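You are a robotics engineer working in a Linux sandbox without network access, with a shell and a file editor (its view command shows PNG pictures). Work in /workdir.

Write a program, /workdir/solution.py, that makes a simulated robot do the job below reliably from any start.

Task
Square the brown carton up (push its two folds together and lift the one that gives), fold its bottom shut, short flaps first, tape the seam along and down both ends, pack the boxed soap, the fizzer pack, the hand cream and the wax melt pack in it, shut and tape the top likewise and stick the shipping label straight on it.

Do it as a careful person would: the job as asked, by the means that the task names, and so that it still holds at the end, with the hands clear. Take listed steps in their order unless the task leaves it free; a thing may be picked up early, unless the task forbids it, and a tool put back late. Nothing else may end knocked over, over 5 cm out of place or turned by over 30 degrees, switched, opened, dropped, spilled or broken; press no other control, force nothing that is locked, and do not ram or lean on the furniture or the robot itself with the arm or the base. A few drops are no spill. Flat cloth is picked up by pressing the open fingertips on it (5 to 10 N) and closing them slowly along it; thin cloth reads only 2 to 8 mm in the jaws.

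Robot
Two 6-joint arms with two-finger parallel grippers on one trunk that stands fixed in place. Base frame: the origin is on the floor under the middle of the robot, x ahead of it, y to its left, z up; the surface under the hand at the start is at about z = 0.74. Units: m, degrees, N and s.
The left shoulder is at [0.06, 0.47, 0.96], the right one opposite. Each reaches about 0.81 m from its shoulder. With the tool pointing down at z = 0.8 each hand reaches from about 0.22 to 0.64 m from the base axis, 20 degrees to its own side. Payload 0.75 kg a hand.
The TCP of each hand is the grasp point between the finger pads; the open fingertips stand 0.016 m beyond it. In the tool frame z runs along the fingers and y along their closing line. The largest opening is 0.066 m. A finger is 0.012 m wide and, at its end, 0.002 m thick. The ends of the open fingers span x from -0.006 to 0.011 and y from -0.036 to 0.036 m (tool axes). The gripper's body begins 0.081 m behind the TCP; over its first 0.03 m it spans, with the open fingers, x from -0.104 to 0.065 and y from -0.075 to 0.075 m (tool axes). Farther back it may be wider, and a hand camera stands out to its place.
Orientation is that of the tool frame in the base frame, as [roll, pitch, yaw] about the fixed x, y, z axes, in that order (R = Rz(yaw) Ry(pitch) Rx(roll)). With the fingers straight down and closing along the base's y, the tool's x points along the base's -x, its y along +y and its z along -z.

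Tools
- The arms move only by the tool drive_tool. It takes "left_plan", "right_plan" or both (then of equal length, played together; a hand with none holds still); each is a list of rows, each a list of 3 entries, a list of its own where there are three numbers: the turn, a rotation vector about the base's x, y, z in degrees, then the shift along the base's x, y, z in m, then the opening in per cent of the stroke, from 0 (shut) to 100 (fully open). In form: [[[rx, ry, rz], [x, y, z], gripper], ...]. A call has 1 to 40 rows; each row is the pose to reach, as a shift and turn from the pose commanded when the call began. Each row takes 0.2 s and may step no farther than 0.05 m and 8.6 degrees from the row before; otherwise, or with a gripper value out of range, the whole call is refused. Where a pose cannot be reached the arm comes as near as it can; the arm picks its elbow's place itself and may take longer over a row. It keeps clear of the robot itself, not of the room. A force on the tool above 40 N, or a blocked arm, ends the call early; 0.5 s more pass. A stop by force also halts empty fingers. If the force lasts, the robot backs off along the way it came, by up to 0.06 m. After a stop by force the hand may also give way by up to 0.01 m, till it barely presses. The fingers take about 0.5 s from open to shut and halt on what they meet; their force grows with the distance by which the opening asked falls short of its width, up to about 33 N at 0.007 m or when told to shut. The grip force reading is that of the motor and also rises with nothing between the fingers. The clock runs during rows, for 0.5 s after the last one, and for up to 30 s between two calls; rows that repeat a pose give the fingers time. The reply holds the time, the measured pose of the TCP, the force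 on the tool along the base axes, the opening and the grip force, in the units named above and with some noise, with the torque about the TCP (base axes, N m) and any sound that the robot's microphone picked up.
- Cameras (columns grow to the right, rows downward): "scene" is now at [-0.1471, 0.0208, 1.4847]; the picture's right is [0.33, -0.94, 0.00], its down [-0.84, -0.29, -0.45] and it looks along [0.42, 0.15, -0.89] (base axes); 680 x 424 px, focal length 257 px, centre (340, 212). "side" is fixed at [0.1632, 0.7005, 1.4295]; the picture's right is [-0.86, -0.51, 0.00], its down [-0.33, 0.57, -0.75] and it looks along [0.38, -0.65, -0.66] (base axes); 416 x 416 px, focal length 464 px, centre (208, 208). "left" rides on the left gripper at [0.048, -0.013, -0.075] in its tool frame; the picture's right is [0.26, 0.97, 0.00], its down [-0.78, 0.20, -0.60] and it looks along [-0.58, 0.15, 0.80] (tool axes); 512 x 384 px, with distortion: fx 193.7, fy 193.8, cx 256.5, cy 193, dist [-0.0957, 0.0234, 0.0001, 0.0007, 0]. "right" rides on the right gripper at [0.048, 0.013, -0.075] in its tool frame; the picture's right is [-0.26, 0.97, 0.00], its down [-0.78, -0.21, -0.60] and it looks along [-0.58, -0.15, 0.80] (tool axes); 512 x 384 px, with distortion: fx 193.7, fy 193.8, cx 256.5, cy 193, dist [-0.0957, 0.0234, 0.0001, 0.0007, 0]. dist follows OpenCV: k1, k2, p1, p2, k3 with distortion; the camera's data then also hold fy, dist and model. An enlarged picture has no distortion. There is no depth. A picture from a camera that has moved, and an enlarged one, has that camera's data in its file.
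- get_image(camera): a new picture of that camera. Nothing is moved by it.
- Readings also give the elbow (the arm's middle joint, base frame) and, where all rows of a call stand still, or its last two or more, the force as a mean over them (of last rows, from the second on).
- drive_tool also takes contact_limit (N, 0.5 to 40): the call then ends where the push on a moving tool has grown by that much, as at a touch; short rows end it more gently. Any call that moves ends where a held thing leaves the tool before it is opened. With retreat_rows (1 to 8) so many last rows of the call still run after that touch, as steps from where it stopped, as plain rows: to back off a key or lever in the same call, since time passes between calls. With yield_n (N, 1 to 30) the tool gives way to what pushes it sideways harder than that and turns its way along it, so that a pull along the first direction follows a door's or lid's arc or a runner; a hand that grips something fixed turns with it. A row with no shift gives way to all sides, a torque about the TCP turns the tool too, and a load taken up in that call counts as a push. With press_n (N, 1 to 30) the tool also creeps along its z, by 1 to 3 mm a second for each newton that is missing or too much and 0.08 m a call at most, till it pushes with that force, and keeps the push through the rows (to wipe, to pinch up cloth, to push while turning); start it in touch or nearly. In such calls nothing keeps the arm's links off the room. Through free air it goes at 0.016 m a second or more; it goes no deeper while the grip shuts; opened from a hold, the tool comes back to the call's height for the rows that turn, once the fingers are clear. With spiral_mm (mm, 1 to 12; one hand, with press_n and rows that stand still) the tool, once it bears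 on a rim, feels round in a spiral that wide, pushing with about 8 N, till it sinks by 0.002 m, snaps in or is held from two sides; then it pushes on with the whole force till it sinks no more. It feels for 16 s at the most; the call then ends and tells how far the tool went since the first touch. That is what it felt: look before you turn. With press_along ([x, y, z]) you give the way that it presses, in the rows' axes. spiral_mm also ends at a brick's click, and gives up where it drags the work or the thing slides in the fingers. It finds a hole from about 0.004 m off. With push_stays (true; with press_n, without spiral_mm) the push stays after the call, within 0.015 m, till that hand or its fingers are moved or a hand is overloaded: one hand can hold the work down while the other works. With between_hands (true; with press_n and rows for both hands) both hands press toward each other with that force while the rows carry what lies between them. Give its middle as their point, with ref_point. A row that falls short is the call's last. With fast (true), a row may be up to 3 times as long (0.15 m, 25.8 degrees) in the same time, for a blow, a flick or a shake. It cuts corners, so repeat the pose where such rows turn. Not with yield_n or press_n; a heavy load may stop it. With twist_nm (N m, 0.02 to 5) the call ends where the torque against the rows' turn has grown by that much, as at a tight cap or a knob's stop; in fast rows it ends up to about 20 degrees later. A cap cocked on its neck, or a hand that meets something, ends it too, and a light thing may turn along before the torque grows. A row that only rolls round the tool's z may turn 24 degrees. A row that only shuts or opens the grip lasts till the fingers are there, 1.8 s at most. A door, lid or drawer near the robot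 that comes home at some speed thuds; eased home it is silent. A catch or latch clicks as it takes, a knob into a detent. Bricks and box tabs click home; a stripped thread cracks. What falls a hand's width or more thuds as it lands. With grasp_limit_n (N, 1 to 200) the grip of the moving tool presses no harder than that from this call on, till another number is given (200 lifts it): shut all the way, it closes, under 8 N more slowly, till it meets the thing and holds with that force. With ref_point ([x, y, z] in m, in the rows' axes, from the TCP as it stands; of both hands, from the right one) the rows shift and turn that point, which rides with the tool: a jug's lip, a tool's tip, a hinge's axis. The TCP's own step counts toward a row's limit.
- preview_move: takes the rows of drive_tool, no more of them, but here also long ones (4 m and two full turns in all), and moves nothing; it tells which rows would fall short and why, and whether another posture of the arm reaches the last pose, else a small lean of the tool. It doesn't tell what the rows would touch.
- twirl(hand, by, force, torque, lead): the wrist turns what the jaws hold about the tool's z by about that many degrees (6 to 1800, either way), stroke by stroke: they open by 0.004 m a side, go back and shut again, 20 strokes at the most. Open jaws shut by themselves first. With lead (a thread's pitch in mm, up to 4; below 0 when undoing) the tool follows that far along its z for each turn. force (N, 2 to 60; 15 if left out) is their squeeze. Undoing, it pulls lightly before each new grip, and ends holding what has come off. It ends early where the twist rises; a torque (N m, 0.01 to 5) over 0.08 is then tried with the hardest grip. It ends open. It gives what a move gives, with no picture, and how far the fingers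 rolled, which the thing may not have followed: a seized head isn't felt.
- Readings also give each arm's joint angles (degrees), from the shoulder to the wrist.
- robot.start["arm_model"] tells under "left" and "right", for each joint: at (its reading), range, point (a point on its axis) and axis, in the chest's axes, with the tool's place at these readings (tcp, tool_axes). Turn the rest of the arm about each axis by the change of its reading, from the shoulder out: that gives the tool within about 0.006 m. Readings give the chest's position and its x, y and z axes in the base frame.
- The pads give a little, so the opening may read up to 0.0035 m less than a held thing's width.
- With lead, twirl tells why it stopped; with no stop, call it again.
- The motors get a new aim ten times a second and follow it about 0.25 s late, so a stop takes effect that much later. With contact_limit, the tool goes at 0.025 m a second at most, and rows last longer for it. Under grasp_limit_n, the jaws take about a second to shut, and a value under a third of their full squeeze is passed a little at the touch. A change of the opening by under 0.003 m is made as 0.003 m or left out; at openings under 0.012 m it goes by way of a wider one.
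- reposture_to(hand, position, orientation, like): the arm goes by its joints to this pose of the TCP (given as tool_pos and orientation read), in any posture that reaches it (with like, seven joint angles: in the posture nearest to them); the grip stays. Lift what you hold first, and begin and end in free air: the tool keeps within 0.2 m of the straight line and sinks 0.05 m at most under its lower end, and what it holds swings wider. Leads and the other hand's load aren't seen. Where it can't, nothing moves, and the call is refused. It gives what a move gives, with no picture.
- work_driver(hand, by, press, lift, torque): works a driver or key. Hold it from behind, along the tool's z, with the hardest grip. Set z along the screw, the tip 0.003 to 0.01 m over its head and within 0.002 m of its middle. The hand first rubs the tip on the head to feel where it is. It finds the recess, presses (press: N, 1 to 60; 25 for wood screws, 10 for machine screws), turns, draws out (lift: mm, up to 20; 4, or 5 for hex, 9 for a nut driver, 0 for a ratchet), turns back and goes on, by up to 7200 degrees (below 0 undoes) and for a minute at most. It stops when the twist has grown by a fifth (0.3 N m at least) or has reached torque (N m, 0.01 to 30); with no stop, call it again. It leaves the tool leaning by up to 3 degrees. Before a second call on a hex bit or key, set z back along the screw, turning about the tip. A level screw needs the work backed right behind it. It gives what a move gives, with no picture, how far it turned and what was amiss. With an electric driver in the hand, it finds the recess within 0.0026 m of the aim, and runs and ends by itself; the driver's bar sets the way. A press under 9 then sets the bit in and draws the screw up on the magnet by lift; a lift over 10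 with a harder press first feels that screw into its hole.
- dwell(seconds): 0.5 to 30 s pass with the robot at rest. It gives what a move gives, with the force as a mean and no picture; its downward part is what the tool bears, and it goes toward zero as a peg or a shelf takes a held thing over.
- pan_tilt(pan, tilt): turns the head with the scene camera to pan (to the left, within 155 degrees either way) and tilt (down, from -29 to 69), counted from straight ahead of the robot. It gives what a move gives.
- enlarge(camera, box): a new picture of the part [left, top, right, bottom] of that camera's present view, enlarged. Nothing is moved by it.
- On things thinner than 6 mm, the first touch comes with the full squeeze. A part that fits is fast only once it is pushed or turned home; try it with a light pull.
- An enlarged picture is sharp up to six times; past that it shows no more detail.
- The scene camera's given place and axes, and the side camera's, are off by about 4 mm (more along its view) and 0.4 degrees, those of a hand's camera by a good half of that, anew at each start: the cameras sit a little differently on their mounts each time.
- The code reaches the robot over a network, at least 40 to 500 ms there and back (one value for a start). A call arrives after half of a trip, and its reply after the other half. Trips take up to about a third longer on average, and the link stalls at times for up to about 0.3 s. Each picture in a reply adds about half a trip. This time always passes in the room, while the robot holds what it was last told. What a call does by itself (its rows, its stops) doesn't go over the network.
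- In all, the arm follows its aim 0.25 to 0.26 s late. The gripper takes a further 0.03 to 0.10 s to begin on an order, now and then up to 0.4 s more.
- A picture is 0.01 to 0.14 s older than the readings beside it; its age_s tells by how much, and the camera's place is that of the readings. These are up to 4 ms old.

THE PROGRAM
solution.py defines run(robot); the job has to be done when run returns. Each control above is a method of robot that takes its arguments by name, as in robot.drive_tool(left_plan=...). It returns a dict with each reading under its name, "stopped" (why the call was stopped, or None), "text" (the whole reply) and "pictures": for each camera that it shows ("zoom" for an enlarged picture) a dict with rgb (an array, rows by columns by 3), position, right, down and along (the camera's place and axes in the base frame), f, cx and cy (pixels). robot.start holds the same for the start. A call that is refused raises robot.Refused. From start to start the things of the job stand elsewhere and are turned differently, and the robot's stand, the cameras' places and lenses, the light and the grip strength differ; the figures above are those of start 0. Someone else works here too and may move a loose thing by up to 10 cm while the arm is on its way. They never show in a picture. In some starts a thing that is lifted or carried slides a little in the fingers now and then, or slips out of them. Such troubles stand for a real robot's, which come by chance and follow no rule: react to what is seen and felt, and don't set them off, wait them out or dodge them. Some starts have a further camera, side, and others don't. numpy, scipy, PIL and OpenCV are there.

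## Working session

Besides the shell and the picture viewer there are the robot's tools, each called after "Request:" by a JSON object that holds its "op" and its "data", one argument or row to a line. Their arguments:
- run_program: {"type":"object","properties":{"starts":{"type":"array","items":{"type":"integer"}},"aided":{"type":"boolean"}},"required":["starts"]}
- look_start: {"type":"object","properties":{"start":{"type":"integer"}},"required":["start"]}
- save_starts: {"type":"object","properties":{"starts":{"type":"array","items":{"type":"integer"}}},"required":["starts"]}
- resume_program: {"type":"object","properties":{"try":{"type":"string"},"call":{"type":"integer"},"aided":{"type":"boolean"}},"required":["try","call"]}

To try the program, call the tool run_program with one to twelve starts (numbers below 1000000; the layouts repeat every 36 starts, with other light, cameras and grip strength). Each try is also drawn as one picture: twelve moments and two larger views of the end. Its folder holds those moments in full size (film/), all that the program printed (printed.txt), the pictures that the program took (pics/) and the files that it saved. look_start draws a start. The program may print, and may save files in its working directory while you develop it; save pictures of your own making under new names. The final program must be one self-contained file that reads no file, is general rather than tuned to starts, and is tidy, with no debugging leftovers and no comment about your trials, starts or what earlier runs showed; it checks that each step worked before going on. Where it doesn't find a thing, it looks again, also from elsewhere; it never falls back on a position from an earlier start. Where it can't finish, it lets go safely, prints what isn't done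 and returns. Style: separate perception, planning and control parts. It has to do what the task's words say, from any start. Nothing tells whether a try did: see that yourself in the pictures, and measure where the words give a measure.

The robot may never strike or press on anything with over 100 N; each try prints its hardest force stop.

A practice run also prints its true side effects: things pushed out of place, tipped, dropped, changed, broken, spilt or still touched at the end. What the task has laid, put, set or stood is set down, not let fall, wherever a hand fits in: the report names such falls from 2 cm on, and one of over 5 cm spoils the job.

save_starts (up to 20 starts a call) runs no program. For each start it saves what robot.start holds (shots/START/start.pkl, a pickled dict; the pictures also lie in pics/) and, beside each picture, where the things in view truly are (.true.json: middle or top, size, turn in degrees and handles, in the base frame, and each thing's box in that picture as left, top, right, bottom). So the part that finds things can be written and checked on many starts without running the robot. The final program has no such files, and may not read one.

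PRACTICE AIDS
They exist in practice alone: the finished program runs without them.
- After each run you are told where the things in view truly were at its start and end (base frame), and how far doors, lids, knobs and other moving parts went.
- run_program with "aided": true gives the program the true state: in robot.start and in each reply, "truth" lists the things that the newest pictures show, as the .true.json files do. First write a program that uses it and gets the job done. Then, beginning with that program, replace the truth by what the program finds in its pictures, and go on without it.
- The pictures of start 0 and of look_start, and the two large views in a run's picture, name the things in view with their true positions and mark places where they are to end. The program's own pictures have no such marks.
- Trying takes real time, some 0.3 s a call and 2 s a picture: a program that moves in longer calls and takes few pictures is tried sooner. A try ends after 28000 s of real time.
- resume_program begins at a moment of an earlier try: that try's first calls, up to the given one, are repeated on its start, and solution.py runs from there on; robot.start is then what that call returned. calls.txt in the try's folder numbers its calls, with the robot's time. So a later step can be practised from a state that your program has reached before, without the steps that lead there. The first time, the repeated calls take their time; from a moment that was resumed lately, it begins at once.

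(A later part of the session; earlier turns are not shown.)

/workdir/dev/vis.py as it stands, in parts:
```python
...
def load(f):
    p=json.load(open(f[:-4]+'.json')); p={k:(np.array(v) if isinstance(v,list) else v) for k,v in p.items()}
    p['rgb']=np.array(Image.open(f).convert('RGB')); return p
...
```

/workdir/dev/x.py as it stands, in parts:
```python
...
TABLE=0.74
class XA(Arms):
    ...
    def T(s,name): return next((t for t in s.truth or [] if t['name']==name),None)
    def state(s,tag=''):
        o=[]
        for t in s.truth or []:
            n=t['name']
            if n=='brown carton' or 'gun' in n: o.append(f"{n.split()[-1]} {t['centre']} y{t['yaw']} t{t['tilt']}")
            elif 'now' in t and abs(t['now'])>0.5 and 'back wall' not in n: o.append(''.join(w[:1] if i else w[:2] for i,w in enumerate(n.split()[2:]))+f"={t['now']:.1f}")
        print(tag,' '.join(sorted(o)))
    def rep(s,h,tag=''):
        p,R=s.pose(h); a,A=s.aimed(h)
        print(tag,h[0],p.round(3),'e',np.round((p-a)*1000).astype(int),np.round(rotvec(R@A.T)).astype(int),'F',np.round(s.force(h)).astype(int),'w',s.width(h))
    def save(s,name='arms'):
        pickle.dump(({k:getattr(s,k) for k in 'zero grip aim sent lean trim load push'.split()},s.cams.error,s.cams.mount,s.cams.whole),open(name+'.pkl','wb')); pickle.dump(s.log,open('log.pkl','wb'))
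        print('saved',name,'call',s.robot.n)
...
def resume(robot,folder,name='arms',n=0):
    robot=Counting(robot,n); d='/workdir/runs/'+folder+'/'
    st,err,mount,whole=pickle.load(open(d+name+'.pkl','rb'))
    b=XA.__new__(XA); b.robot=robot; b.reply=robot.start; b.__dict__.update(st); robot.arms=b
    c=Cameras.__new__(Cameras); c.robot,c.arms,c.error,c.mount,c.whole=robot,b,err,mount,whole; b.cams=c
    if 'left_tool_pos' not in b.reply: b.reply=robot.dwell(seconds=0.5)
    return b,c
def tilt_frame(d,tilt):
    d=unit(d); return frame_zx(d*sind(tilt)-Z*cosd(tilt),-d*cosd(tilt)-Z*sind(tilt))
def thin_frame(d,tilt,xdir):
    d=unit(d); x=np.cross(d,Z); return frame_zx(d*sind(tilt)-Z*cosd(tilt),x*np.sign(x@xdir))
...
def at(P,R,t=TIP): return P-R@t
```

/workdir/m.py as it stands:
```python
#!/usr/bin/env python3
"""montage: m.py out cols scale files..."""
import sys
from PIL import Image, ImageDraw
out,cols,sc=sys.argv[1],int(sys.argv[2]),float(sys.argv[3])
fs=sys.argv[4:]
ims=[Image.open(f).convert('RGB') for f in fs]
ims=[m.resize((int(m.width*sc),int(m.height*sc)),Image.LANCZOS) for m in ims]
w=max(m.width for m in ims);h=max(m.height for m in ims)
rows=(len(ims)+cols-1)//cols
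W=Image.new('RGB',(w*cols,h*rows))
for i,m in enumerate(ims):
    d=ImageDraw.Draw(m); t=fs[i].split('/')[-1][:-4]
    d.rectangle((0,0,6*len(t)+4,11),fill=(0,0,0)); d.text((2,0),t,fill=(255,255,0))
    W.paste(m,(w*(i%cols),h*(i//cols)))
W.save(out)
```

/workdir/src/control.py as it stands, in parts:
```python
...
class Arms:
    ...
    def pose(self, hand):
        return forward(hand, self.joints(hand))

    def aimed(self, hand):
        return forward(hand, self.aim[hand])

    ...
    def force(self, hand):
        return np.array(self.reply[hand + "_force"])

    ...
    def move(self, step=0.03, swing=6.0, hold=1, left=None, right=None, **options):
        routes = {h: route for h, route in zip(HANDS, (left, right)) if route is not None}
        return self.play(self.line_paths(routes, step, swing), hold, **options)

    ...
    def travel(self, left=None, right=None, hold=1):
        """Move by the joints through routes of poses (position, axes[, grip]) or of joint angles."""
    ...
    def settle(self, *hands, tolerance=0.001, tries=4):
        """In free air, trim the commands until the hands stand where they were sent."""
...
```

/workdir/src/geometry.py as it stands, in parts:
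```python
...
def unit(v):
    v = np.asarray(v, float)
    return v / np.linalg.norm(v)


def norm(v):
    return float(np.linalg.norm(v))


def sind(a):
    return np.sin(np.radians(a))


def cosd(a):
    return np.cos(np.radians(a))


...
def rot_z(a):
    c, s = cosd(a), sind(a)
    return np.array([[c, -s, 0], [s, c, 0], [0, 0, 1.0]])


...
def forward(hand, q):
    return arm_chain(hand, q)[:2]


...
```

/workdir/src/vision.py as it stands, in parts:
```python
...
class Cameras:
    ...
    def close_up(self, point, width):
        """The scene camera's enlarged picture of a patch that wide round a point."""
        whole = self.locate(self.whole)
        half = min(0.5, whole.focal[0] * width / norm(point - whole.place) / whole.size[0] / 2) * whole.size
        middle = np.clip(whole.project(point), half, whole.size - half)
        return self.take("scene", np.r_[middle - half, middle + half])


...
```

Request:
{"op": "resume_program", "data": {
  "try": "027_start2",
  "call": 55,
  "aided": true
}}

```text
start 2: the program ran to its end; ended at 164 s after 36 calls; force stops 0; side effects: none; picture: runs/029_start2/film.png
truly, at the start (base frame, m): brown carton middle [0.343, 0.183, 0.742], turned -87.0 degrees; boxed soap middle [0.705, 0.406, 0.763], turned 171.0 degrees; brown carton inside top [0.298, 0.18, 0.818], turned -87.0 degrees; fizzer pack middle [0.603, 0.423, 0.767], turned 171.0 degrees; hand cream middle [0.69, 0.325, 0.764], turned 171.0 degrees; wax melt pack middle [0.587, 0.344, 0.761], turned 171.0 degrees; shipping label middle [0.366, -0.224, 0.815], turned -88.0 degrees; pink rosette middle [0.488, 0.524, 0.786], turned -90.0 degrees; brown carton back bottom flap middle [0.262, 0.028, 0.751], turned to 0.0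 degrees (shut 90.0, open 0.0); brown carton back wall middle [0.351, 0.033, 0.751], turned to 178.0 degrees (shut 90.0, open 0.0); hat box price card middle [0.562, 0.52, 0.783], turned -90.0 degrees; brown carton back top flap middle [0.44, 0.038, 0.751], turned to 0.0 degrees (shut 90.0, open 0.0); brown carton front bottom flap middle [0.254, 0.178, 0.742], turned to 0.0 degrees (shut 90.0, open 0.0); brown carton left bottom flap middle [0.256, 0.213, 0.748], turned to 0.0 degrees (shut 90.0, open 0.0); greeting card pick middle [0.628, 0.522, 0.805], turned -90.0 degrees; brown carton left wall middle [0.341, 0.218, 0.748], turned to 2.0 degrees (shut 90.0, open 0.0)
truly, at the end (base frame, m): brown carton middle [0.324, 0.116, 0.742], turned -86.0 degrees; boxed soap middle [0.705, 0.406, 0.763], turned 171.0 degrees; brown carton inside top [0.279, 0.112, 0.818], turned -86.0 degrees; fizzer pack middle [0.603, 0.423, 0.767], turned 171.0 degrees; hand cream middle [0.69, 0.325, 0.764], turned 171.0 degrees; wax melt pack middle [0.587, 0.344, 0.761], turned 171.0 degrees; shipping label middle [0.364, -0.227, 0.815], turned -85.0 degrees; brown carton left wall middle [0.321, 0.151, 0.748], turned to 2.0 degrees (shut 90.0, open 0.0); brown carton left top flap middle [0.406, 0.157, 0.748], turned to 0.0 degrees (shut 90.0, open 0.0); brown carton left bottom flap middle [0.236, 0.144, 0.748], turned to 0.0 degrees (shut 90.0, open 0.0); brown carton front top flap middle [0.412, 0.123, 0.742], turned to 0.0 degrees (shut 90.0, open 0.0); brown carton front bottom flap middle [0.235, 0.109, 0.742], turned to 0.0 degrees (shut 90.0, open 0.0); brown carton back wall middle [0.335, -0.034, 0.751], turned to 178.0 degrees (shut 90.0, open 0.0); brown carton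 back bottom flap middle [0.247, -0.041, 0.751], turned to 0.0 degrees (shut 90.0, open 0.0); brown carton back top flap middle [0.424, -0.027, 0.751], turned to 0.0 degrees (shut 90.0, open 0.0); label feeder middle [0.39, -0.225, 0.777], turned -85.0 degrees
truly, parts that move: brown carton back bottom flap turns from 90 (shut) to 0 (open) degrees: 0 at the start, 0 to 0 on the way, 0 at the end; brown carton back wall turns from 90 (shut) to 0 (open) degrees: 178 at the start, 178 to 178 on the way, 178 at the end; brown carton back top flap turns from 90 (shut) to 0 (open) degrees: 0 at the start, 0 to 0 on the way, 0 at the end; brown carton front bottom flap turns from 90 (shut) to 0 (open) degrees: 0 at the start, 0 to 0 on the way, 0 at the end; brown carton left bottom flap turns from 90 (shut) to 0 (open) degrees: 0 at the start, 0 to 0 on the way, 0 at the end; brown carton left wall turns from 90 (shut) to 0 (open) degrees: 2 at the start, 2 to 2 on the way, 2 at the end; brown carton right wall turns from 90 (shut) to 0 (open) degrees: 2 at the start, 2 to 2 on the way, 2 at the end; brown carton right bottom flap turns from 90 (shut) to 0 (open) degrees: -0 at the start, -0 to -0 on the way, -0 at the end
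1] [0 0 0] F [-1 -3  1] w 0.0655
th2 F4 carton [0.328, 0.142, 0.742] y-89.0 t0 lew=2.0 riw=2.0
 l [0.323 0.261 0.756] e [-4 -4  0] [ 0  0 -1] F [-3  2  2] w 0.0
 r [ 0.329 -0.079  0.78 ] e [-5  7  5] [0 0 1] F [-2 -3  2] w 0.0655
th2 F12 carton [0.327, 0.135, 0.742] y-88.0 t0 lew=2.0 riw=2.0
 l [0.321 0.254 0.757] e [ -6 -11   0] [ 0  0 -1] F [-1  1  2] w 0.0
 r [ 0.32  -0.065  0.783] e [-13  21   8] [ 2 -1  2] F [ 0 -1  0] w 0.0655
th10 F12 carton [0.327, 0.134, 0.742] y-88.0 t0 lew=2.0 riw=2.0
 l [0.321 0.253 0.757] e [ -6 -12   0] [-1  0 -1] F [-2  0  2] w 0.0
 r [ 0.319 -0.064  0.806] e [-14  19   7] [2 0 2] F [ 0  0 -2] w 0.0655
th10 F16 carton [0.327, 0.13, 0.742] y-88.0 t0 lew=2.0 riw=2.0
 l [0.318 0.248 0.757] e [ -9 -17   1] [-1  0 -2] F [-2  2  0] w 0.0
 r [ 0.316 -0.059  0.809] e [-18  25   9] [ 2 -1  2] F [ 0  0 -2] w 0.0655
th10 F20 carton [0.326, 0.125, 0.742] y-87.0 t0 lew=2.0 riw=2.0
 l [0.316 0.243 0.758] e [-11 -22   2] [-1  0 -3] F [-2  2 -1] w 0.0
 r [ 0.309 -0.052  0.812] e [-24  32  12] [ 3 -1  3] F [ 1  1 -3] w 0.0655
th10 F24 carton [0.324, 0.121, 0.742] y-86.0 t0 lew=2.0 riw=2.0
 l [0.313 0.239 0.759] e [-14 -27   3] [-1  0 -4] F [-1  0 -1] w 0.0
 r [ 0.304 -0.046  0.814] e [-29  38  15] [3 0 3] F [ 0  2 -2] w 0.0655
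th10 F28 carton [0.324, 0.116, 0.743] y-86.0 t1 lew=2.0 riw=2.0
 l [0.312 0.234 0.76 ] e [-16 -31   4] [-2  0 -4] F [-2  2 -1] w 0.0
 r [ 0.299 -0.04   0.816] e [-34  44  17] [ 4 -1  4] F [ 0  1 -2] w 0.0655
th20 F20 carton [0.324, 0.116, 0.742] y-86.0 t0 lew=2.0 riw=2.0
 l [0.316 0.238 0.76 ] e [-12 -27   4] [-1  0 -4] F [ 0 -1  0] w 0.0
 r [ 0.305 -0.044  0.835] e [-28  33   9] [3 0 4] F [ 0  1 -2] w 0.0655
th30 F16 carton [0.324, 0.116, 0.742] y-86.0 t0 lew=2.0 riw=2.0
 l [0.321 0.244 0.76 ] e [ -7 -22   4] [-1  0 -3] F [0 0 1] w 0.0
 r [ 0.308 -0.042  0.855] e [-25  24   4] [2 0 3] F [ 1  0 -2] w 0.0655
th45 F12 carton [0.324, 0.116, 0.742] y-86.0 t0 lew=2.0 riw=2.0
 l [0.323 0.249 0.759] e [ -4 -16   2] [-1  0 -2] F [0 0 0] w 0.0
 r [ 0.313 -0.028  0.884] e [-20  16   0] [1 0 2] F [ 0  1 -3] w 0.0655
th60 F9 carton [0.324, 0.116, 0.742] y-86.0 t0 lew=2.0 riw=2.0
 l [0.326 0.251 0.759] e [ -2 -14   2] [-1 -1 -1] F [1 0 1] w 0.0
 r [ 0.318 -0.004  0.907] e [-14   9  -1] [0 1 2] F [-3 -4 -1] w 0.0655
th80 F8 carton [0.324, 0.116, 0.742] y-86.0 t0 lew=2.0 riw=2.0
 l [0.326 0.255 0.758] e [ -2 -11   1] [-1  0 -2] F [-1  0  0] w 0.0
 r [0.319 0.039 0.924] e [-12   6  -4] [0 1 1] F [-3 -5  0] w 0.0655
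saved arms call 91
```

```bash
cd /workdir; head -7 runs/029_start2/printed.txt; python3 - <<'E'
import sys; sys.path.insert(0,'/workdir/dev')
from x import *
log=pickle.load(open('/workdir/runs/029_start2/log.pkl','rb'))
b=XA.__new__(XA); b.load={h:(0.,np.zeros(3)) for h in HANDS}
for h,sent,q,F,M in [l for l in log if l[0]=='right'][:14]:
    print(q.round(2),(sent-q-b.sag(h,q)).round(2),F,forward(h,q)[0])
E
```

```text
 l [0.326 0.274 0.755] e [-1  0  2] [0 0 0] F [-9 10 20] w 0.0
 r [ 0.332 -0.094  0.767] e [-1  2  5] [0 0 0] F [-2  4 23] w 0.0642
touch 0.002598526112677746 0.004114034912092057
 l [0.326 0.274 0.755] e [-1  1 -1] [0 0 0] F [2 2 4] w 0.0
 r [ 0.335 -0.096  0.776] e [1 0 1] [0 0 0] F [-1 -3  1] w 0.0655
th2 F4 carton [0.328, 0.142, 0.742] y-89.0 t0 lew=2.0 riw=2.0
 l [0.323 0.261 0.756] e [-4 -4  0] [ 0  0 -1] F [-3  2  2] w 0.0
[ 51.02  30.72 100.93  10.89  41.46  39.  ] [-0.29  0.45 -0.43 -0.21  0.14  0.65] [-2.6 -3.1  1.7] [ 0.3265 -0.1009  0.7911]
[ 51.29  33.95 100.34  11.32  38.73  38.79] [-0.05  0.5   0.    0.31 -0.4  -0.39] [-2.  -1.5  2.2] [ 0.3273 -0.0972  0.7691]
[ 51.3   34.08 100.63  11.54  37.92  38.32] [-0.6   0.66  0.78  0.08  0.1  -0.02] [1.6 4.5 4.9] [ 0.3274 -0.0969  0.7672]
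[ 51.32  34.09 100.65  11.41  37.96  38.43] [-0.83  0.8   0.76 -0.15  0.76  0.6 ] [2.2 6.7 5.5] [ 0.3273 -0.0972  0.767 ]
[ 51.32  34.15 100.57  11.27  38.19  38.47] [-1.06  0.89  0.83 -0.13  1.    0.83] [3.3 9.1 4. ] [ 0.3271 -0.0977  0.7667]
[ 51.31  34.22 100.47  11.11  38.74  38.96] [-1.28  0.9   0.94  0.04  0.68  0.57] [0.6 7.6 4.7] [ 0.3263 -0.0989  0.7663]
[ 51.33  34.54 100.51  11.43  38.25  38.79] [-1.3   2.07  1.13  0.06  0.11  0.03] [-2.2  3.5 23.1] [ 0.3261 -0.0982  0.7639]
[ 51.4   34.18 100.63  10.91  39.86  40.04] [-1.37 -1.19  0.44 -0.03  0.46 -0.17] [ 2.9  8.  -6. ] [ 0.3226 -0.1022  0.7656]
[ 50.76  33.39 100.75  11.61  39.62  38.58] [-1.04 -1.23  0.32 -0.5  -0.04 -0.07] [ 1.3  5.9 -2.6] [ 0.3273 -0.1021  0.7716]
[ 50.74  33.28 100.49  10.29  39.49  39.47] [-0.35 -1.12 -0.08  0.13 -0.21 -0.14] [ 0.4  0.4 -3. ] [ 0.3312 -0.1023  0.7732]
[ 50.69  33.24 100.85  10.96  39.01  38.88] [ 0.04  0.23  0.45  0.32  0.11 -0.35] [0.8 1.2 4. ] [ 0.3302 -0.1022  0.7724]
[ 50.9   33.3  100.49  11.28  39.46  38.83] [ 0.23  0.28 -0.26  0.07  0.17  0.22] [-1.4 -2.8  0.9] [ 0.3287 -0.0999  0.7734]
[52.88 34.03 98.03 10.59 40.61 40.86] [-0.03  0.45 -0.2   0.49 -0.3  -0.47] [-1.7 -3.4  1.5] [ 0.323  -0.0829  0.7774]
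[54.53 34.03 97.58 11.53 39.68 40.66] [ 0.01  0.15 -0.34  0.21  0.22 -0.26] [-0.4 -1.1  0.5] [ 0.3142 -0.0692  0.7801]
```

```bash
cd /workdir; python3 - <<'E'
import sys; sys.path.insert(0,'/workdir/dev')
from x import *
log=pickle.load(open('/workdir/runs/029_start2/log.pkl','rb'))
for h,sent,q,F,M in [l for l in log if l[0]=='right'][1:8]: print(F,M)
E
ls runs/029_start2/film; python3 m.py /tmp/a.png 2 1 runs/029_start2/pics/$(ls runs/029_start2/pics | grep zoom.png | tail -12 | head -1) runs/029_start2/pics/$(ls runs/029_start2/pics | grep zoom.png | tail -11 | head -1)
```

```text
[-2.  -1.5  2.2] [-0.22  0.02 -0.05]
[1.6 4.5 4.9] [-0.49  0.01  0.13]
[2.2 6.7 5.5] [-0.67  0.01  0.18]
[3.3 9.1 4. ] [-0.69  0.08  0.41]
[0.6 7.6 4.7] [-0.63 -0.09  0.38]
[-2.2  3.5 23.1] [-1.7  -0.65 -0.17]
[ 2.9  8.  -6. ] [0.01 0.05 0.13]
00_119s.png
01_126s.png
02_126s.png
03_134s.png
04_134s.png
05_141s.png
06_141s.png
07_149s.png
08_149s.png
09_158s.png
10_158s.png
11_164s.png
```

View /tmp/a.png

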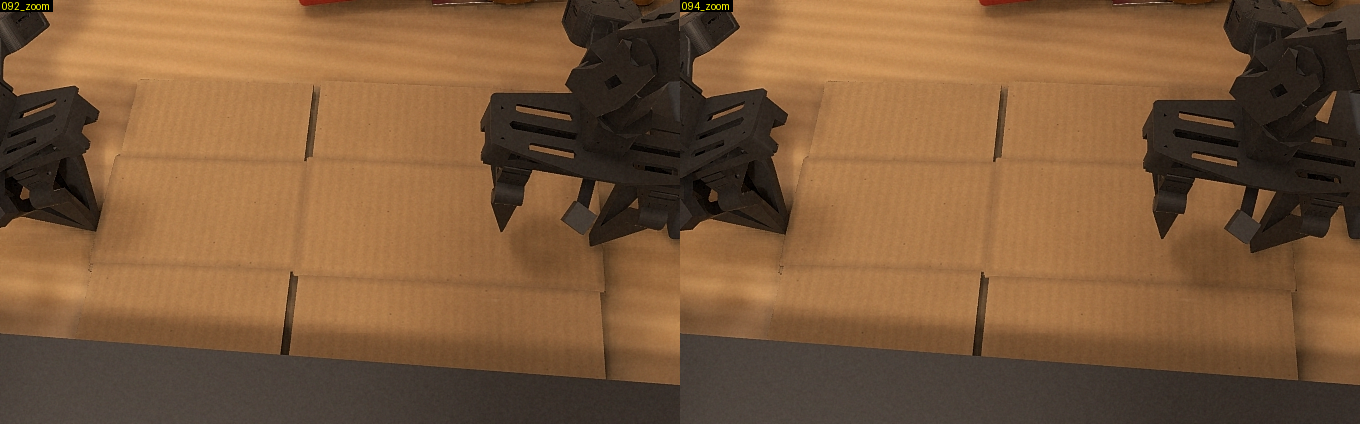

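```bash
cd /workdir
cat >> dev/x.py <<'E'
def flat_pose(b):
    t=b.T('brown carton'); return np.r_[t['centre'][:2],TABLE],rot_z(t['yaw'])@X
E
cat > solution.py <<'E'
import sys; sys.path.insert(0,'/workdir/dev')
from x import *
def run(robot):
    b,c=resume(robot,'026_start2','s',45)
    c0=np.array([.343,.183,TABLE]); ex=rot_z(-87)@X
    c1=np.array([.323,.165,TABLE]); e1=-Y
    def pts(c0,ex,h,F=0):
        L=tilt_frame(ex,10); R=tilt_frame(-ex,25)
        return (at(c0-.06*ex+Z*(h+.008),L),L,0,-Z*F),(at(c0+.21*ex+Z*(h+.010),R),R,0,-Z*F)
    l,r=pts(c0,ex,.06); b.travel(left=[l],right=[r])
    l,r=pts(c0,ex,.015); b.move(left=[l],right=[r]); b.settle(*HANDS)
    l,r=zip(pts(c0,ex,0,4),pts(c1,e1,0,4),pts(c1,e1,0.003,0),pts(c1,e1,.03)); b.move(left=l,right=r,step=.01)
    c.close_up(c1+.07*e1,.55); b.state('slid'); b.save('slid')
    c0,ex=flat_pose(b)
    L=thin_frame(ex,32,-X); R=thin_frame(-ex,12,-X)
    TL=np.array([.0015,-.002,.016]); TR=np.array([.0015,-.033,.016])
    PL=c0-.11*ex; PR=c0+.26*ex
    b.move(left=[(at(PL-.012*ex+.03*Z,L,TL),L)],right=[(at(PR+.012*ex+.03*Z,R,TR),R,100)])
    b.move(left=[(at(PL-.008*ex+.006*Z,L,TL),L)],right=[(at(PR+.010*ex+.006*Z,R,TR),R)],step=.01); b.settle(*HANDS)
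    b.move(left=[(at(PL-.008*ex+.001*Z,L,TL),L,0,-Z*3)],right=[(at(PR+.010*ex-.001*Z,R,TR),R,100,-Z*3)],step=.003)
    b.rep('left'); b.rep('right')
    zl=(b.pose('left')[0]+b.pose('left')[1]@TL)[2]-TABLE; zr=(b.pose('right')[0]+b.pose('right')[1]@TR)[2]-TABLE; print('touch',zl,zr)
    b.move(left=[(at(PL-.008*ex+(zl+.0014)*Z,L,TL),L,0,0*Z)],right=[(at(PR+.010*ex+(zr+.008)*Z,R,TR),R,100,0*Z)],step=.003); b.settle(*HANDS,tolerance=.0005)
    b.rep('left'); b.rep('right')
    def row(th,F,up=0):
        P=c0+.11*ex+.15*(cosd(th)*ex+sind(th)*Z)+(zr+.0028+up)*Z; d=unit(P-PL-.0035*Z)
        Rr=thin_frame(-ex,12+np.clip(th-20,0,60)/6,-X)
        return dict(left=[(at(PL+(zl+.0014)*Z,L,TL),L,0,F*(d@ex)*ex)],right=[(at(P,Rr,TR),Rr,100,-F*d)])
    for th,F,up in[(2,2,0),(2,12,0),(10,12,.003),(10,16,.003),(10,20,.003),(10,24,.003),(10,28,.003),(20,20,.005),(30,16,.005),(45,12,.005),(60,9,.005),(80,8,.005)]:
        ok=b.move(**row(th,F,up),step=.005,hold=2)
        c.close_up(c0+.07*ex+.03*Z,.5); b.state(f'th{th} F{F}'); b.rep('left'); b.rep('right')
        if not ok or norm(b.pose('right')[0]-b.aimed('right')[0])>.025: break
    b.save()
E
```

```text
(no output)
```

Request:
{"op": "resume_program", "data": {
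  "try": "026_start2",
  "call": 45,
  "aided": true
}}

```text
start 2: the program ran to its end; ended at 162 s after 44 calls; force stops 0; side effects: order carton right is still touched; order carton back is still touched; order carton left is still touched; picture: runs/030_start2/film.png
truly, at the start (base frame, m): brown carton middle [0.343, 0.183, 0.742], turned -87.0 degrees; boxed soap middle [0.705, 0.406, 0.763], turned 171.0 degrees; brown carton inside top [0.298, 0.18, 0.818], turned -87.0 degrees; fizzer pack middle [0.603, 0.423, 0.767], turned 171.0 degrees; hand cream middle [0.69, 0.325, 0.764], turned 171.0 degrees; wax melt pack middle [0.587, 0.344, 0.761], turned 171.0 degrees; shipping label middle [0.366, -0.224, 0.815], turned -88.0 degrees; pink rosette middle [0.488, 0.524, 0.786], turned -90.0 degrees; brown carton back bottom flap middle [0.262, 0.028, 0.751], turned to 0.0 degrees (shut 90.0, open 0.0); brown carton back wall middle [0.351, 0.033, 0.751], turned to 178.0 degrees (shut 90.0, open 0.0); hat box price card middle [0.562, 0.52, 0.783], turned -90.0 degrees; brown carton back top flap middle [0.44, 0.038, 0.751], turned to 0.0 degrees (shut 90.0, open 0.0); brown carton front bottom flap middle [0.254, 0.178, 0.742], turned to 0.0 degrees (shut 90.0, open 0.0); brown carton left bottom flap middle [0.256, 0.213, 0.748], turned to 0.0 degrees (shut 90.0, open 0.0); greeting card pick middle [0.628, 0.522, 0.805], turned -90.0 degrees; brown carton left wall middle [0.341, 0.218, 0.748], turned to 2.0 degrees (shut 90.0, open 0.0)
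truly, at the end (base frame, m): brown carton middle [0.326, 0.161, 0.743], turned -92.0 degrees; boxed soap middle [0.705, 0.406, 0.763], turned 171.0 degrees; brown carton inside top [0.282, 0.162, 0.82], turned -92.0 degrees; fizzer pack middle [0.603, 0.423, 0.767], turned 171.0 degrees; hand cream middle [0.69, 0.325, 0.764], turned 171.0 degrees; wax melt pack middle [0.587, 0.344, 0.761], turned 171.0 degrees; shipping label middle [0.366, -0.224, 0.815], turned -88.0 degrees; brown carton left wall middle [0.33, 0.262, 0.82], turned to 82.1 degrees (shut 90.0, open 0.0); brown carton back wall middle [0.326, 0.139, 0.895], turned to 97.9 degrees (shut 90.0, open 0.0); brown carton right wall middle [0.322, 0.038, 0.818], turned to 82.1 degrees (shut 90.0, open 0.0); brown carton left bottom flap middle [0.245, 0.264, 0.82], turned to 0.0 degrees (shut 90.0, open 0.0); brown carton left top flap middle [0.415, 0.259, 0.82], turned to 0.0 degrees (shut 90.0, open 0.0); brown carton back bottom flap middle [0.237, 0.142, 0.895], turned to 0.0 degrees (shut 90.0, open 0.0); brown carton back top flap middle [0.414, 0.136, 0.895], turned to 0.0 degrees (shut 90.0, open 0.0); brown carton right bottom flap middle [0.237, 0.041, 0.817], turned to -0.0 degrees (shut 90.0, open 0.0); brown carton right top flap middle [0.407, 0.035, 0.817], turned to -0.0 degrees (shut 90.0, open 0.0)
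truly, parts that move: brown carton back bottom flap turns from 90 (shut) to 0 (open) degrees: 0 at the start, 0 to 0 on the way, 0 at the end; brown carton back wall turns from 90 (shut) to 0 (open) degrees: 178 at the start, 97.9 to 178 on the way, 97.9 at the end; brown carton back top flap turns from 90 (shut) to 0 (open) degrees: 0 at the start, 0 to 0 on the way, 0 at the end; brown carton front bottom flap turns from 90 (shut) to 0 (open) degrees: 0 at the start, 0 to 0.2 on the way, 0.2 at the end; brown carton left bottom flap turns from 90 (shut) to 0 (open) degrees: 0 at the start, 0 to 0 on the way, 0 at the end; brown carton left wall turns from 90 (shut) to 0 (open) degrees: 2 at the start, 2 to 82.1 on the way, 82.1 at the end; brown carton left top flap turns from 90 (shut) to 0 (open) degrees: 0 at the start, 0 to 0 on the way, 0 at the end; brown carton front top flap turns from 90 (shut) to 0 (open) degrees: 0 at the start, 0 to 0 on the way, 0 at the end
02999096500136 0.0004951981961479612
 l [0.33  0.295 0.756] e [-1  1  0] [0 0 0] F [ 3  0 -4] w 0.0
 r [ 0.332 -0.074  0.771] e [1 1 0] [0 0 0] F [-2 -3  1] w 0.0655
th2 F2 carton [0.329, 0.168, 0.742] y-90.0 t0 lew=2.0
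 l [0.329 0.287 0.755] e [-1  1 -1] [0 0 0] F [-5  5  6] w 0.0
 r [ 0.331 -0.062  0.773] e [1 3 2] [0 0 0] F [-3 -5  2] w 0.0657
th2 F12 carton [0.33, 0.167, 0.742] y-91.0 t0 lew=2.0
 l [0.33  0.286 0.755] e [ 0  0 -1] [0 0 0] F [-2 15  6] w 0.0
 r [ 0.331 -0.062  0.772] e [0 3 1] [0 0 0] F [ -2 -14   3] w 0.066
th10 F12 carton [0.33, 0.167, 0.748] y-91.0 t3 lew=2.0
 l [0.331 0.286 0.755] e [ 0  0 -1] [0 0 1] F [-2 12  4] w 0.0
 r [ 0.329 -0.062  0.792] e [-2  1 -3] [0 0 0] F [  0 -11  -2] w 0.066
th10 F16 carton [0.329, 0.167, 0.748] y-91.0 t3 lew=2.2
 l [0.331 0.286 0.755] e [ 0  0 -1] [0 0 0] F [-2 14  2] w 0.0
 r [ 0.329 -0.061  0.793] e [-2  1 -1] [0 0 0] F [  0 -15  -2] w 0.066
th10 F20 carton [0.33, 0.167, 0.742] y-91.0 t0 lew=10.4
 l [0.331 0.285 0.755] e [ 1 -1 -1] [0 0 0] F [ 0 21  2] w 0.0
 r [ 0.328 -0.06   0.794] e [-3  3 -1] [0 0 0] F [  2 -17  -2] w 0.0661
th10 F24 carton [0.33, 0.167, 0.742] y-91.0 t0 lew=10.7
 l [0.331 0.285 0.755] e [ 0 -1 -1] [0 0 0] F [-2 24  4] w 0.0
 r [ 0.328 -0.06   0.795] e [-2  3  0] [0 0 0] F [  1 -22   0] w 0.0661
th10 F28 carton [0.33, 0.167, 0.742] y-91.0 t0 lew=11.0
 l [0.331 0.285 0.755] e [ 0 -1 -1] [0 0 0] F [-2 27  4] w 0.0
 r [ 0.328 -0.06   0.795] e [-2  3  1] [0 0 0] F [  1 -26   0] w 0.0661
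th20 F20 carton [0.329, 0.166, 0.742] y-91.0 t0 lew=21.3 riw=21.3
 l [0.331 0.284 0.755] e [ 0 -2 -1] [ 0  0 -1] F [ 1 18  1] w 0.0
 r [ 0.329 -0.053  0.821] e [-2  3 -1] [0 0 0] F [  2 -18   0] w 0.066
th30 F16 carton [0.329, 0.165, 0.742] y-91.0 t0 lew=31.6 riw=31.6
 l [0.33  0.283 0.755] e [-1 -3 -1] [ 0  0 -1] F [-2 13  1] w 0.0
 r [ 0.328 -0.043  0.846] e [-2  3  0] [0 0 0] F [  2 -11  -1] w 0.066
th45 F12 carton [0.328, 0.162, 0.742] y-91.0 t0 lew=50.0 riw=50.0
 l [0.33  0.282 0.756] e [-1 -4 -1] [ 0  0 -1] F [ 0  7 -1] w 0.0
 r [ 0.325 -0.016  0.882] e [-5  6  3] [1 0 1] F [ 0 -7  2] w 0.066
th60 F9 carton [0.327, 0.161, 0.743] y-92.0 t0 lew=63.8 riw=63.8
 l [0.33  0.281 0.756] e [-1 -5 -1] [ 0  0 -1] F [1 3 0] w 0.0
 r [0.325 0.011 0.903] e [-5  4 -1] [0 0 0] F [-1 -8  2] w 0.066
th80 F8 carton [0.326, 0.161, 0.743] y-92.0 t1 lew=82.1 riw=82.1
 l [0.329 0.282 0.755] e [-1 -4 -1] [0 0 0] F [-1  4  0] w 0.0
 r [0.325 0.055 0.918] e [-5  1 -5] [-1  0  0] F [-1 -8  2] w 0.066
saved arms call 89
```

```bash
cd /workdir
cat > solution.py <<'E'
import sys; sys.path.insert(0,'/workdir/dev')
from x import *
def run(robot):
    b,c=resume(robot,'030_start2','arms',89)
    c0,ex=flat_pose(b) if b.truth else (np.array([.326,.161,TABLE]),rot_z(-92)@X)
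    TR=np.array([.0015,-.033,.016])
    def right(c0,ex,th,F,gap=0):
        P=c0+.11*ex+.15*(cosd(th)*ex+sind(th)*Z)+.0035*Z; d=unit(P-(c0-.11*ex+.036*Z))
        corner=P+.005*d+gap*d
        Rr=thin_frame(-ex,25,-X)
        # far tip on the right wall, near tip on the back wall
        drop=.066*sind(25)
        tip=corner-drop*(Z+ex*cosd(th)/sind(th))
        return (at(tip,Rr,TR),Rr,100,-F*d)
    def left(c0,ex,th,F,gap=0):
        L=tilt_frame(ex,68); P=c0-.11*ex+.036*Z+(.0325*cosd(th)/sind(th)-.0035/sind(th)-gap)*ex
        return (at(P,L,np.array([-.005,0,.016])),L,100,F*ex)
    p,R=b.aimed('left'); pr,Rr=b.aimed('right')
    b.move(left=[(p,R,0,0*Z),(p-.03*ex,R),(p-.04*ex+.04*Z,R)],right=[(pr,Rr,100,0*Z),(pr+.03*ex,Rr),(pr+.05*ex+.01*Z,Rr)],step=.01)
    c.close_up(c0+.06*Z,.5); b.state('rest'); c0,ex=flat_pose(b); th=b.T('brown carton left wall')['now']
    b.move(left=[left(c0,ex,th,0,.03),left(c0,ex,th,0,.005)],right=[right(c0,ex,th,0,.02),right(c0,ex,th,0,.003)],step=.015)
    c.close_up(c0+.06*Z,.5); b.state('near'); b.rep('left'); b.rep('right')
    c1=np.array([.325,.09,TABLE]); e1=-Y
    b.move(left=[left(c0,ex,th+3,3),left(c1,e1,80,9)],right=[right(c0,ex,th+3,3),right(c1,e1,80,9)],step=.008)
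    c.close_up(c1+.06*Z,.5); b.state('80'); b.rep('left'); b.rep('right'); b.save('a80')
    for over in(100,110):
        ths=np.arange(85,over+1,5)
        b.move(left=[left(c1,e1,t,10) for t in ths],right=[right(c1,e1,t,10) for t in ths],step=.008,hold=2)
        c.close_up(c1+.06*Z,.5); b.state(f'over {over}'); b.rep('left'); b.rep('right')
        l=[left(c1,e1,over-t,F,g) for t,F,g in((10,5,0),(20,0,0),(25,0,.012))]; r=[right(c1,e1,over-t,F,g) for t,F,g in((10,5,0),(20,0,0),(25,0,.012))]
        b.move(left=l,right=r,step=.008,hold=2)
        c.close_up(c1+.06*Z,.5); b.state('rest')
    b.reply=robot.dwell(seconds=10); c.close_up(c1+.06*Z,.5); b.state('rest 10s')
    b.save()
E
```

```text
(no output)
```

Request:
{"op": "resume_program", "data": {
  "try": "030_start2",
  "call": 89,
  "aided": true
}}

```text
start 2: the program ran to its end; ended at 199 s after 16 calls; force stops 0; side effects: none; picture: runs/031_start2/film.png
truly, at the start (base frame, m): brown carton middle [0.343, 0.183, 0.742], turned -87.0 degrees; boxed soap middle [0.705, 0.406, 0.763], turned 171.0 degrees; brown carton inside top [0.298, 0.18, 0.818], turned -87.0 degrees; fizzer pack middle [0.603, 0.423, 0.767], turned 171.0 degrees; hand cream middle [0.69, 0.325, 0.764], turned 171.0 degrees; wax melt pack middle [0.587, 0.344, 0.761], turned 171.0 degrees; shipping label middle [0.366, -0.224, 0.815], turned -88.0 degrees; pink rosette middle [0.488, 0.524, 0.786], turned -90.0 degrees; brown carton back bottom flap middle [0.262, 0.028, 0.751], turned to 0.0 degrees (shut 90.0, open 0.0); brown carton back wall middle [0.351, 0.033, 0.751], turned to 178.0 degrees (shut 90.0, open 0.0); hat box price card middle [0.562, 0.52, 0.783], turned -90.0 degrees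; brown carton back top flap middle [0.44, 0.038, 0.751], turned to 0.0 degrees (shut 90.0, open 0.0); brown carton front bottom flap middle [0.254, 0.178, 0.742], turned to 0.0 degrees (shut 90.0, open 0.0); brown carton left bottom flap middle [0.256, 0.213, 0.748], turned to 0.0 degrees (shut 90.0, open 0.0); greeting card pick middle [0.628, 0.522, 0.805], turned -90.0 degrees; brown carton left wall middle [0.341, 0.218, 0.748], turned to 2.0 degrees (shut 90.0, open 0.0)
truly, at the end (base frame, m): brown carton middle [0.331, 0.194, 0.742], turned -91.0 degrees; boxed soap middle [0.705, 0.406, 0.763], turned 171.0 degrees; brown carton inside top [0.286, 0.195, 0.818], turned -91.0 degrees; fizzer pack middle [0.603, 0.423, 0.767], turned 171.0 degrees; hand cream middle [0.69, 0.325, 0.764], turned 171.0 degrees; wax melt pack middle [0.587, 0.344, 0.761], turned 171.0 degrees; shipping label middle [0.366, -0.224, 0.815], turned -88.0 degrees; brown carton left wall middle [0.331, 0.23, 0.755], turned to 7.0 degrees (shut 90.0, open 0.0); brown carton left bottom flap middle [0.246, 0.231, 0.755], turned to -0.0 degrees (shut 90.0, open 0.0); brown carton front bottom flap middle [0.242, 0.196, 0.742], turned to 0.1 degrees (shut 90.0, open 0.0); brown carton left top flap middle [0.416, 0.229, 0.755], turned to 0.0 degrees (shut 90.0, open 0.0); brown carton front top flap middle [0.419, 0.193, 0.742], turned to 0.1 degrees (shut 90.0, open 0.0); brown carton back wall middle [0.329, 0.046, 0.764], turned to 173.0 degrees (shut 90.0, open 0.0); brown carton back bottom flap middle [0.24, 0.047, 0.764], turned to 0.0 degrees (shut 90.0, open 0.0); brown carton back top flap middle [0.417, 0.044, 0.764], turned to 0.0 degrees (shut 90.0, open 0.0); label feeder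 middle [0.392, -0.222, 0.777], turned -88.0 degrees
truly, parts that move: brown carton back bottom flap turns from 90 (shut) to 0 (open) degrees: 0 at the start, 0 to 0 on the way, 0 at the end; brown carton back wall turns from 90 (shut) to 0 (open) degrees: 178 at the start, 97.9 to 178 on the way, 173 at the end; brown carton back top flap turns from 90 (shut) to 0 (open) degrees: 0 at the start, 0 to 0 on the way, 0 at the end; brown carton front bottom flap turns from 90 (shut) to 0 (open) degrees: 0 at the start, 0 to 0.2 on the way, 0.1 at the end; brown carton left bottom flap turns from 90 (shut) to 0 (open) degrees: 0 at the start, 0 to 0 on the way, -0 at the end; brown carton left wall turns from 90 (shut) to 0 (open) degrees: 2 at the start, 2 to 82.1 on the way, 7 at the end; brown carton left top flap turns from 90 (shut) to 0 (open) degrees: 0 at the start, 0 to 0 on the way, 0 at the end; brown carton front top flap turns from 90 (shut) to 0 (open) degrees: 0 at the start, 0 to 0.1 on the way, 0.1 at the end
rest carton [0.33, 0.192, 0.742] y-91.0 t0 lew=28.5 riw=28.5
near carton [0.331, 0.194, 0.742] y-91.0 t0 lew=15.6
 l [0.328 0.272 0.776] e [-4  1 -1] [0 1 0] F [0 0 3] w 0.0656
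 r [0.33  0.018 0.818] e [1 1 2] [0 0 0] F [-1 -2  0] w 0.0655
80 carton [0.331, 0.194, 0.742] y-91.0 t0 lew=6.2
 l [0.316 0.208 0.776] e [-9 -7 -2] [ 0  1 -2] F [-1  1 -1] w 0.0656
 r [ 0.313 -0.012  0.891] e [-14  10  -3] [0 0 1] F [ 4  6 -1] w 0.0655
saved a80 call 95
over 100 carton [0.331, 0.194, 0.742] y-91.0 t0 lew=7.0
 l [0.317 0.217 0.778] e [-8 -9  0] [ 0  1 -2] F [ 1 -1 -3] w 0.0656
 r [0.313 0.029 0.89 ] e [-14   9  -5] [0 1 1] F [-2 -5 -1] w 0.0655
rest carton [0.331, 0.194, 0.742] y-91.0 t0 lew=7.0
over 110 carton [0.331, 0.194, 0.742] y-91.0 t0 lew=7.0
 l [0.318 0.223 0.779] e [-7 -9  2] [ 0  0 -2] F [ 2  0 -3] w 0.0656
 r [0.312 0.048 0.882] e [-14   8  -6] [0 0 1] F [-3 -5  1] w 0.0655
rest carton [0.331, 0.194, 0.742] y-91.0 t0 lew=7.0
rest 10s carton [0.331, 0.194, 0.742] y-91.0 t0 lew=7.0
saved arms call 104
```

```bash
cd /workdir; cat > solution.py <<'E'
import sys; sys.path.insert(0,'/workdir/dev')
from x import *
def run(robot):
    b,c=resume(robot,'030_start2','arms',89)
    c0,ex=np.array([.329,.166,TABLE]),rot_z(-91)@X
    TL=np.array([.0015,-.002,.016]); TR=np.array([.0015,-.033,.016]); L=thin_frame(ex,32,-X); PL=c0-.11*ex
    def row(th,F,up=.003):
        P=c0+.11*ex+.15*(cosd(th)*ex+sind(th)*Z)+(.0033+up)*Z; d=unit(P-PL-.0035*Z)
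        Rr=thin_frame(-ex,12+np.clip(th-20,0,60)/6,-X)
        return dict(left=[(at(PL+.003*Z,L,TL),L,0,F*(d@ex)*ex)],right=[(at(P,Rr,TR),Rr,100,-F*d)])
    def look(tag):
        c.close_up(c0+.06*Z,.5); t=b.T('brown carton')
        e=[(b.pose(h)[0]-b.aimed(h)[0])[1]*1000 for h in HANDS]
        print(tag,'t',b.reply['clock'],'th',b.T('brown carton left wall')['now'],'y',t['centre'][1:],'e',np.round(e),'F',b.force('left').round(),b.force('right').round())
    def go(seq):
        for th,F in seq:
            b.move(**row(th,F),step=.006,hold=2); look(f'{th} {F}')
    go([(75,3),(65,1),(55,0),(45,0),(35,0)])
    b.reply=robot.dwell(seconds=5); look('dwell')
    go([(50,4),(65,6),(80,7)])
    for i in range(2): b.reply=robot.dwell(seconds=15); look('dwell')
    go([(75,3),(65,1),(55,0),(45,0)])
    b.reply=robot.dwell(seconds=10); look('dwell')
    b.save()
E
```

```text
(no output)
```

Request:
{"op": "resume_program", "data": {
  "try": "030_start2",
  "call": 89,
  "aided": true
}}

```text
start 2: the program ran to its end; ended at 236 s after 32 calls; force stops 0; side effects: none; picture: runs/032_start2/film.png
truly, at the start (base frame, m): brown carton middle [0.343, 0.183, 0.742], turned -87.0 degrees; boxed soap middle [0.705, 0.406, 0.763], turned 171.0 degrees; brown carton inside top [0.298, 0.18, 0.818], turned -87.0 degrees; fizzer pack middle [0.603, 0.423, 0.767], turned 171.0 degrees; hand cream middle [0.69, 0.325, 0.764], turned 171.0 degrees; wax melt pack middle [0.587, 0.344, 0.761], turned 171.0 degrees; shipping label middle [0.366, -0.224, 0.815], turned -88.0 degrees; pink rosette middle [0.488, 0.524, 0.786], turned -90.0 degrees; brown carton back bottom flap middle [0.262, 0.028, 0.751], turned to 0.0 degrees (shut 90.0,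 open 0.0); brown carton back wall middle [0.351, 0.033, 0.751], turned to 178.0 degrees (shut 90.0, open 0.0); hat box price card middle [0.562, 0.52, 0.783], turned -90.0 degrees; brown carton back top flap middle [0.44, 0.038, 0.751], turned to 0.0 degrees (shut 90.0, open 0.0); brown carton front bottom flap middle [0.254, 0.178, 0.742], turned to 0.0 degrees (shut 90.0, open 0.0); brown carton left bottom flap middle [0.256, 0.213, 0.748], turned to 0.0 degrees (shut 90.0, open 0.0); greeting card pick middle [0.628, 0.522, 0.805], turned -90.0 degrees; brown carton left wall middle [0.341, 0.218, 0.748], turned to 2.0 degrees (shut 90.0, open 0.0)
truly, at the end (base frame, m): brown carton middle [0.328, 0.162, 0.742], turned -91.0 degrees; boxed soap middle [0.705, 0.406, 0.763], turned 171.0 degrees; brown carton inside top [0.283, 0.163, 0.818], turned -91.0 degrees; fizzer pack middle [0.603, 0.423, 0.767], turned 171.0 degrees; hand cream middle [0.69, 0.325, 0.764], turned 171.0 degrees; wax melt pack middle [0.587, 0.344, 0.761], turned 171.0 degrees; shipping label middle [0.366, -0.224, 0.815], turned -88.0 degrees; brown carton left wall middle [0.329, 0.207, 0.782], turned to 28.9 degrees (shut 90.0, open 0.0); brown carton back wall middle [0.326, 0.031, 0.818], turned to 151.1 degrees (shut 90.0, open 0.0); brown carton left bottom flap middle [0.244, 0.209, 0.782], turned to 0.0 degrees (shut 90.0, open 0.0); brown carton back bottom flap middle [0.237, 0.032, 0.818], turned to 0.0 degrees (shut 90.0, open 0.0); brown carton left top flap middle [0.414, 0.206, 0.782], turned to 0.0 degrees (shut 90.0, open 0.0); brown carton back top flap middle [0.414, 0.029, 0.818], turned to 0.0 degrees (shut 90.0, open 0.0); brown carton right bottom flap middle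 [0.24, -0.013, 0.778], turned to -0.0 degrees (shut 90.0, open 0.0); brown carton front bottom flap middle [0.239, 0.163, 0.742], turned to 0.2 degrees (shut 90.0, open 0.0); brown carton front top flap middle [0.417, 0.16, 0.742], turned to 0.0 degrees (shut 90.0, open 0.0)
truly, parts that move: brown carton back bottom flap turns from 90 (shut) to 0 (open) degrees: 0 at the start, 0 to 0 on the way, 0 at the end; brown carton back wall turns from 90 (shut) to 0 (open) degrees: 178 at the start, 97.9 to 178 on the way, 151.1 at the end; brown carton back top flap turns from 90 (shut) to 0 (open) degrees: 0 at the start, 0 to 0 on the way, 0 at the end; brown carton front bottom flap turns from 90 (shut) to 0 (open) degrees: 0 at the start, 0 to 0.2 on the way, 0.2 at the end; brown carton left bottom flap turns from 90 (shut) to 0 (open) degrees: 0 at the start, 0 to 0 on the way, 0 at the end; brown carton left wall turns from 90 (shut) to 0 (open) degrees: 2 at the start, 2 to 82.1 on the way, 28.9 at the end; brown carton right wall turns from 90 (shut) to 0 (open) degrees: 82.1 at the start, 28.9 to 82.1 on the way, 28.9 at the end; brown carton left top flap turns from 90 (shut) to 0 (open) degrees: 0 at the start, 0 to 0 on the way, 0 at the end
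75 3 t 163.8 th 76.6 y [0.163, 0.742] e [-3.  2.] F [-3.  0.  3.] [ 4.  6. -1.]
65 1 t 165.9 th 64.8 y [0.164, 0.742] e [-2.  0.] F [-5. -0.  2.] [3. 5. 0.]
55 0 t 168.0 th 54.2 y [0.165, 0.742] e [-2. -1.] F [-5. -1.  5.] [ 2.  6. -1.]
45 0 t 170.1 th 44.8 y [0.165, 0.742] e [-2.  0.] F [-5.  1.  5.] [ 3.  5. -1.]
35 0 t 172.1 th 29.9 y [0.165, 0.742] e [-2.  0.] F [-5.  0.  6.] [-0.  1.  2.]
dwell t 177.8 th 29.9 y [0.165, 0.742] e [-1. -1.] F [-5. -0.  6.] [1. 1. 1.]
50 4 t 180.5 th 29.7 y [0.165, 0.742] e [-2.  5.] F [-2.  1.  2.] [-1. -2. -0.]
65 6 t 183.0 th 29.2 y [0.164, 0.742] e [-3.  6.] F [-3.  2.  1.] [-3. -5. -0.]
80 7 t 185.5 th 29.0 y [0.163, 0.742] e [-4.  5.] F [-1.  0.  1.] [-3. -6. -1.]
dwell t 201.1 th 29.0 y [0.162, 0.742] e [-5.  7.] F [-0.  0.  0.] [-1. -2. -0.]
dwell t 216.8 th 29.0 y [0.162, 0.742] e [-5.  7.] F [0. 0. 1.] [-1. -4.  1.]
75 3 t 218.8 th 28.9 y [0.162, 0.742] e [-4.  2.] F [ 1. -1.  1.] [4. 7. 0.]
65 1 t 220.9 th 28.9 y [0.162, 0.742] e [-4.  1.] F [ 0. -2.  3.] [ 3.  5. -0.]
55 0 t 223.0 th 28.9 y [0.162, 0.742] e [-4. -0.] F [-1. -2.  3.] [ 3.  6. -1.]
45 0 t 225.1 th 28.9 y [0.162, 0.742] e [-4.  0.] F [ 0. -2.  4.] [ 4.  6. -2.]
dwell t 235.8 th 28.9 y [0.162, 0.742] e [-3. -1.] F [-1. -2.  3.] [ 1.  4. -1.]
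saved arms call 117
```

```bash
cd /workdir
cat > solution.py <<'E'
import sys; sys.path.insert(0,'/workdir/dev')
from x import *
def run(robot):
    b,c=resume(robot,'030_start2','arms',89)
    c0,ex=np.array([.329,.163,TABLE]),rot_z(-91)@X
    TR=np.array([.0015,-.033,.016]); PL=c0-.11*ex
    def row(th,F,tilt,h,up=.003,sh=0):
        L=tilt_frame(ex,tilt)
        P=c0+.11*ex+.15*(cosd(th)*ex+sind(th)*Z)+(.0033+up)*Z; d=unit(P-PL-.0035*Z)
        Rr=thin_frame(-ex,12+np.clip(th-20,0,90)/6,-X)
        return (at(PL+h*Z+sh*ex+(h*cosd(th)/sind(th)-.002)*ex,L,np.array([-.005,0,.016])),L,0,F*(d@ex)*ex),(at(P+sh*ex,Rr,TR),Rr,100,-F*d)
    def look(tag):
        c.close_up(c0+.06*Z,.5); t=b.T('brown carton')
        e=[(b.pose(h)[0]-b.aimed(h)[0])[1]*1000 for h in HANDS]
        print(tag,'th',b.T('brown carton left wall')['now'],'y',t['centre'][1:],t['tilt'],'e',np.round(e),'F',b.force('left').round(),b.force('right').round())
    def go(seq):
        for a in seq:
            l,r=row(*a); b.move(left=[l],right=[r],step=.006,hold=2); look(f'{a}')
    go([(70,3,40,.011),(75,3,48,.014,.003,.02),(88,3,48,.014,.003,.04),(96,3,50,.018,.003,.06)]); b.save('a96')
    go([(100,4,58,.03,.003,.06),(110,4,68,.045,.003,.06),(120,4,72,.05,.003,.06)]); b.save('a120')
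    go([(105,2,72,.05,.003,.06),(90,1,72,.05,.003,.06),(75,0,72,.05,.003,.06),(60,0,72,.05,.003,.06)])
    b.save()
E
```

```text
(no output)
```

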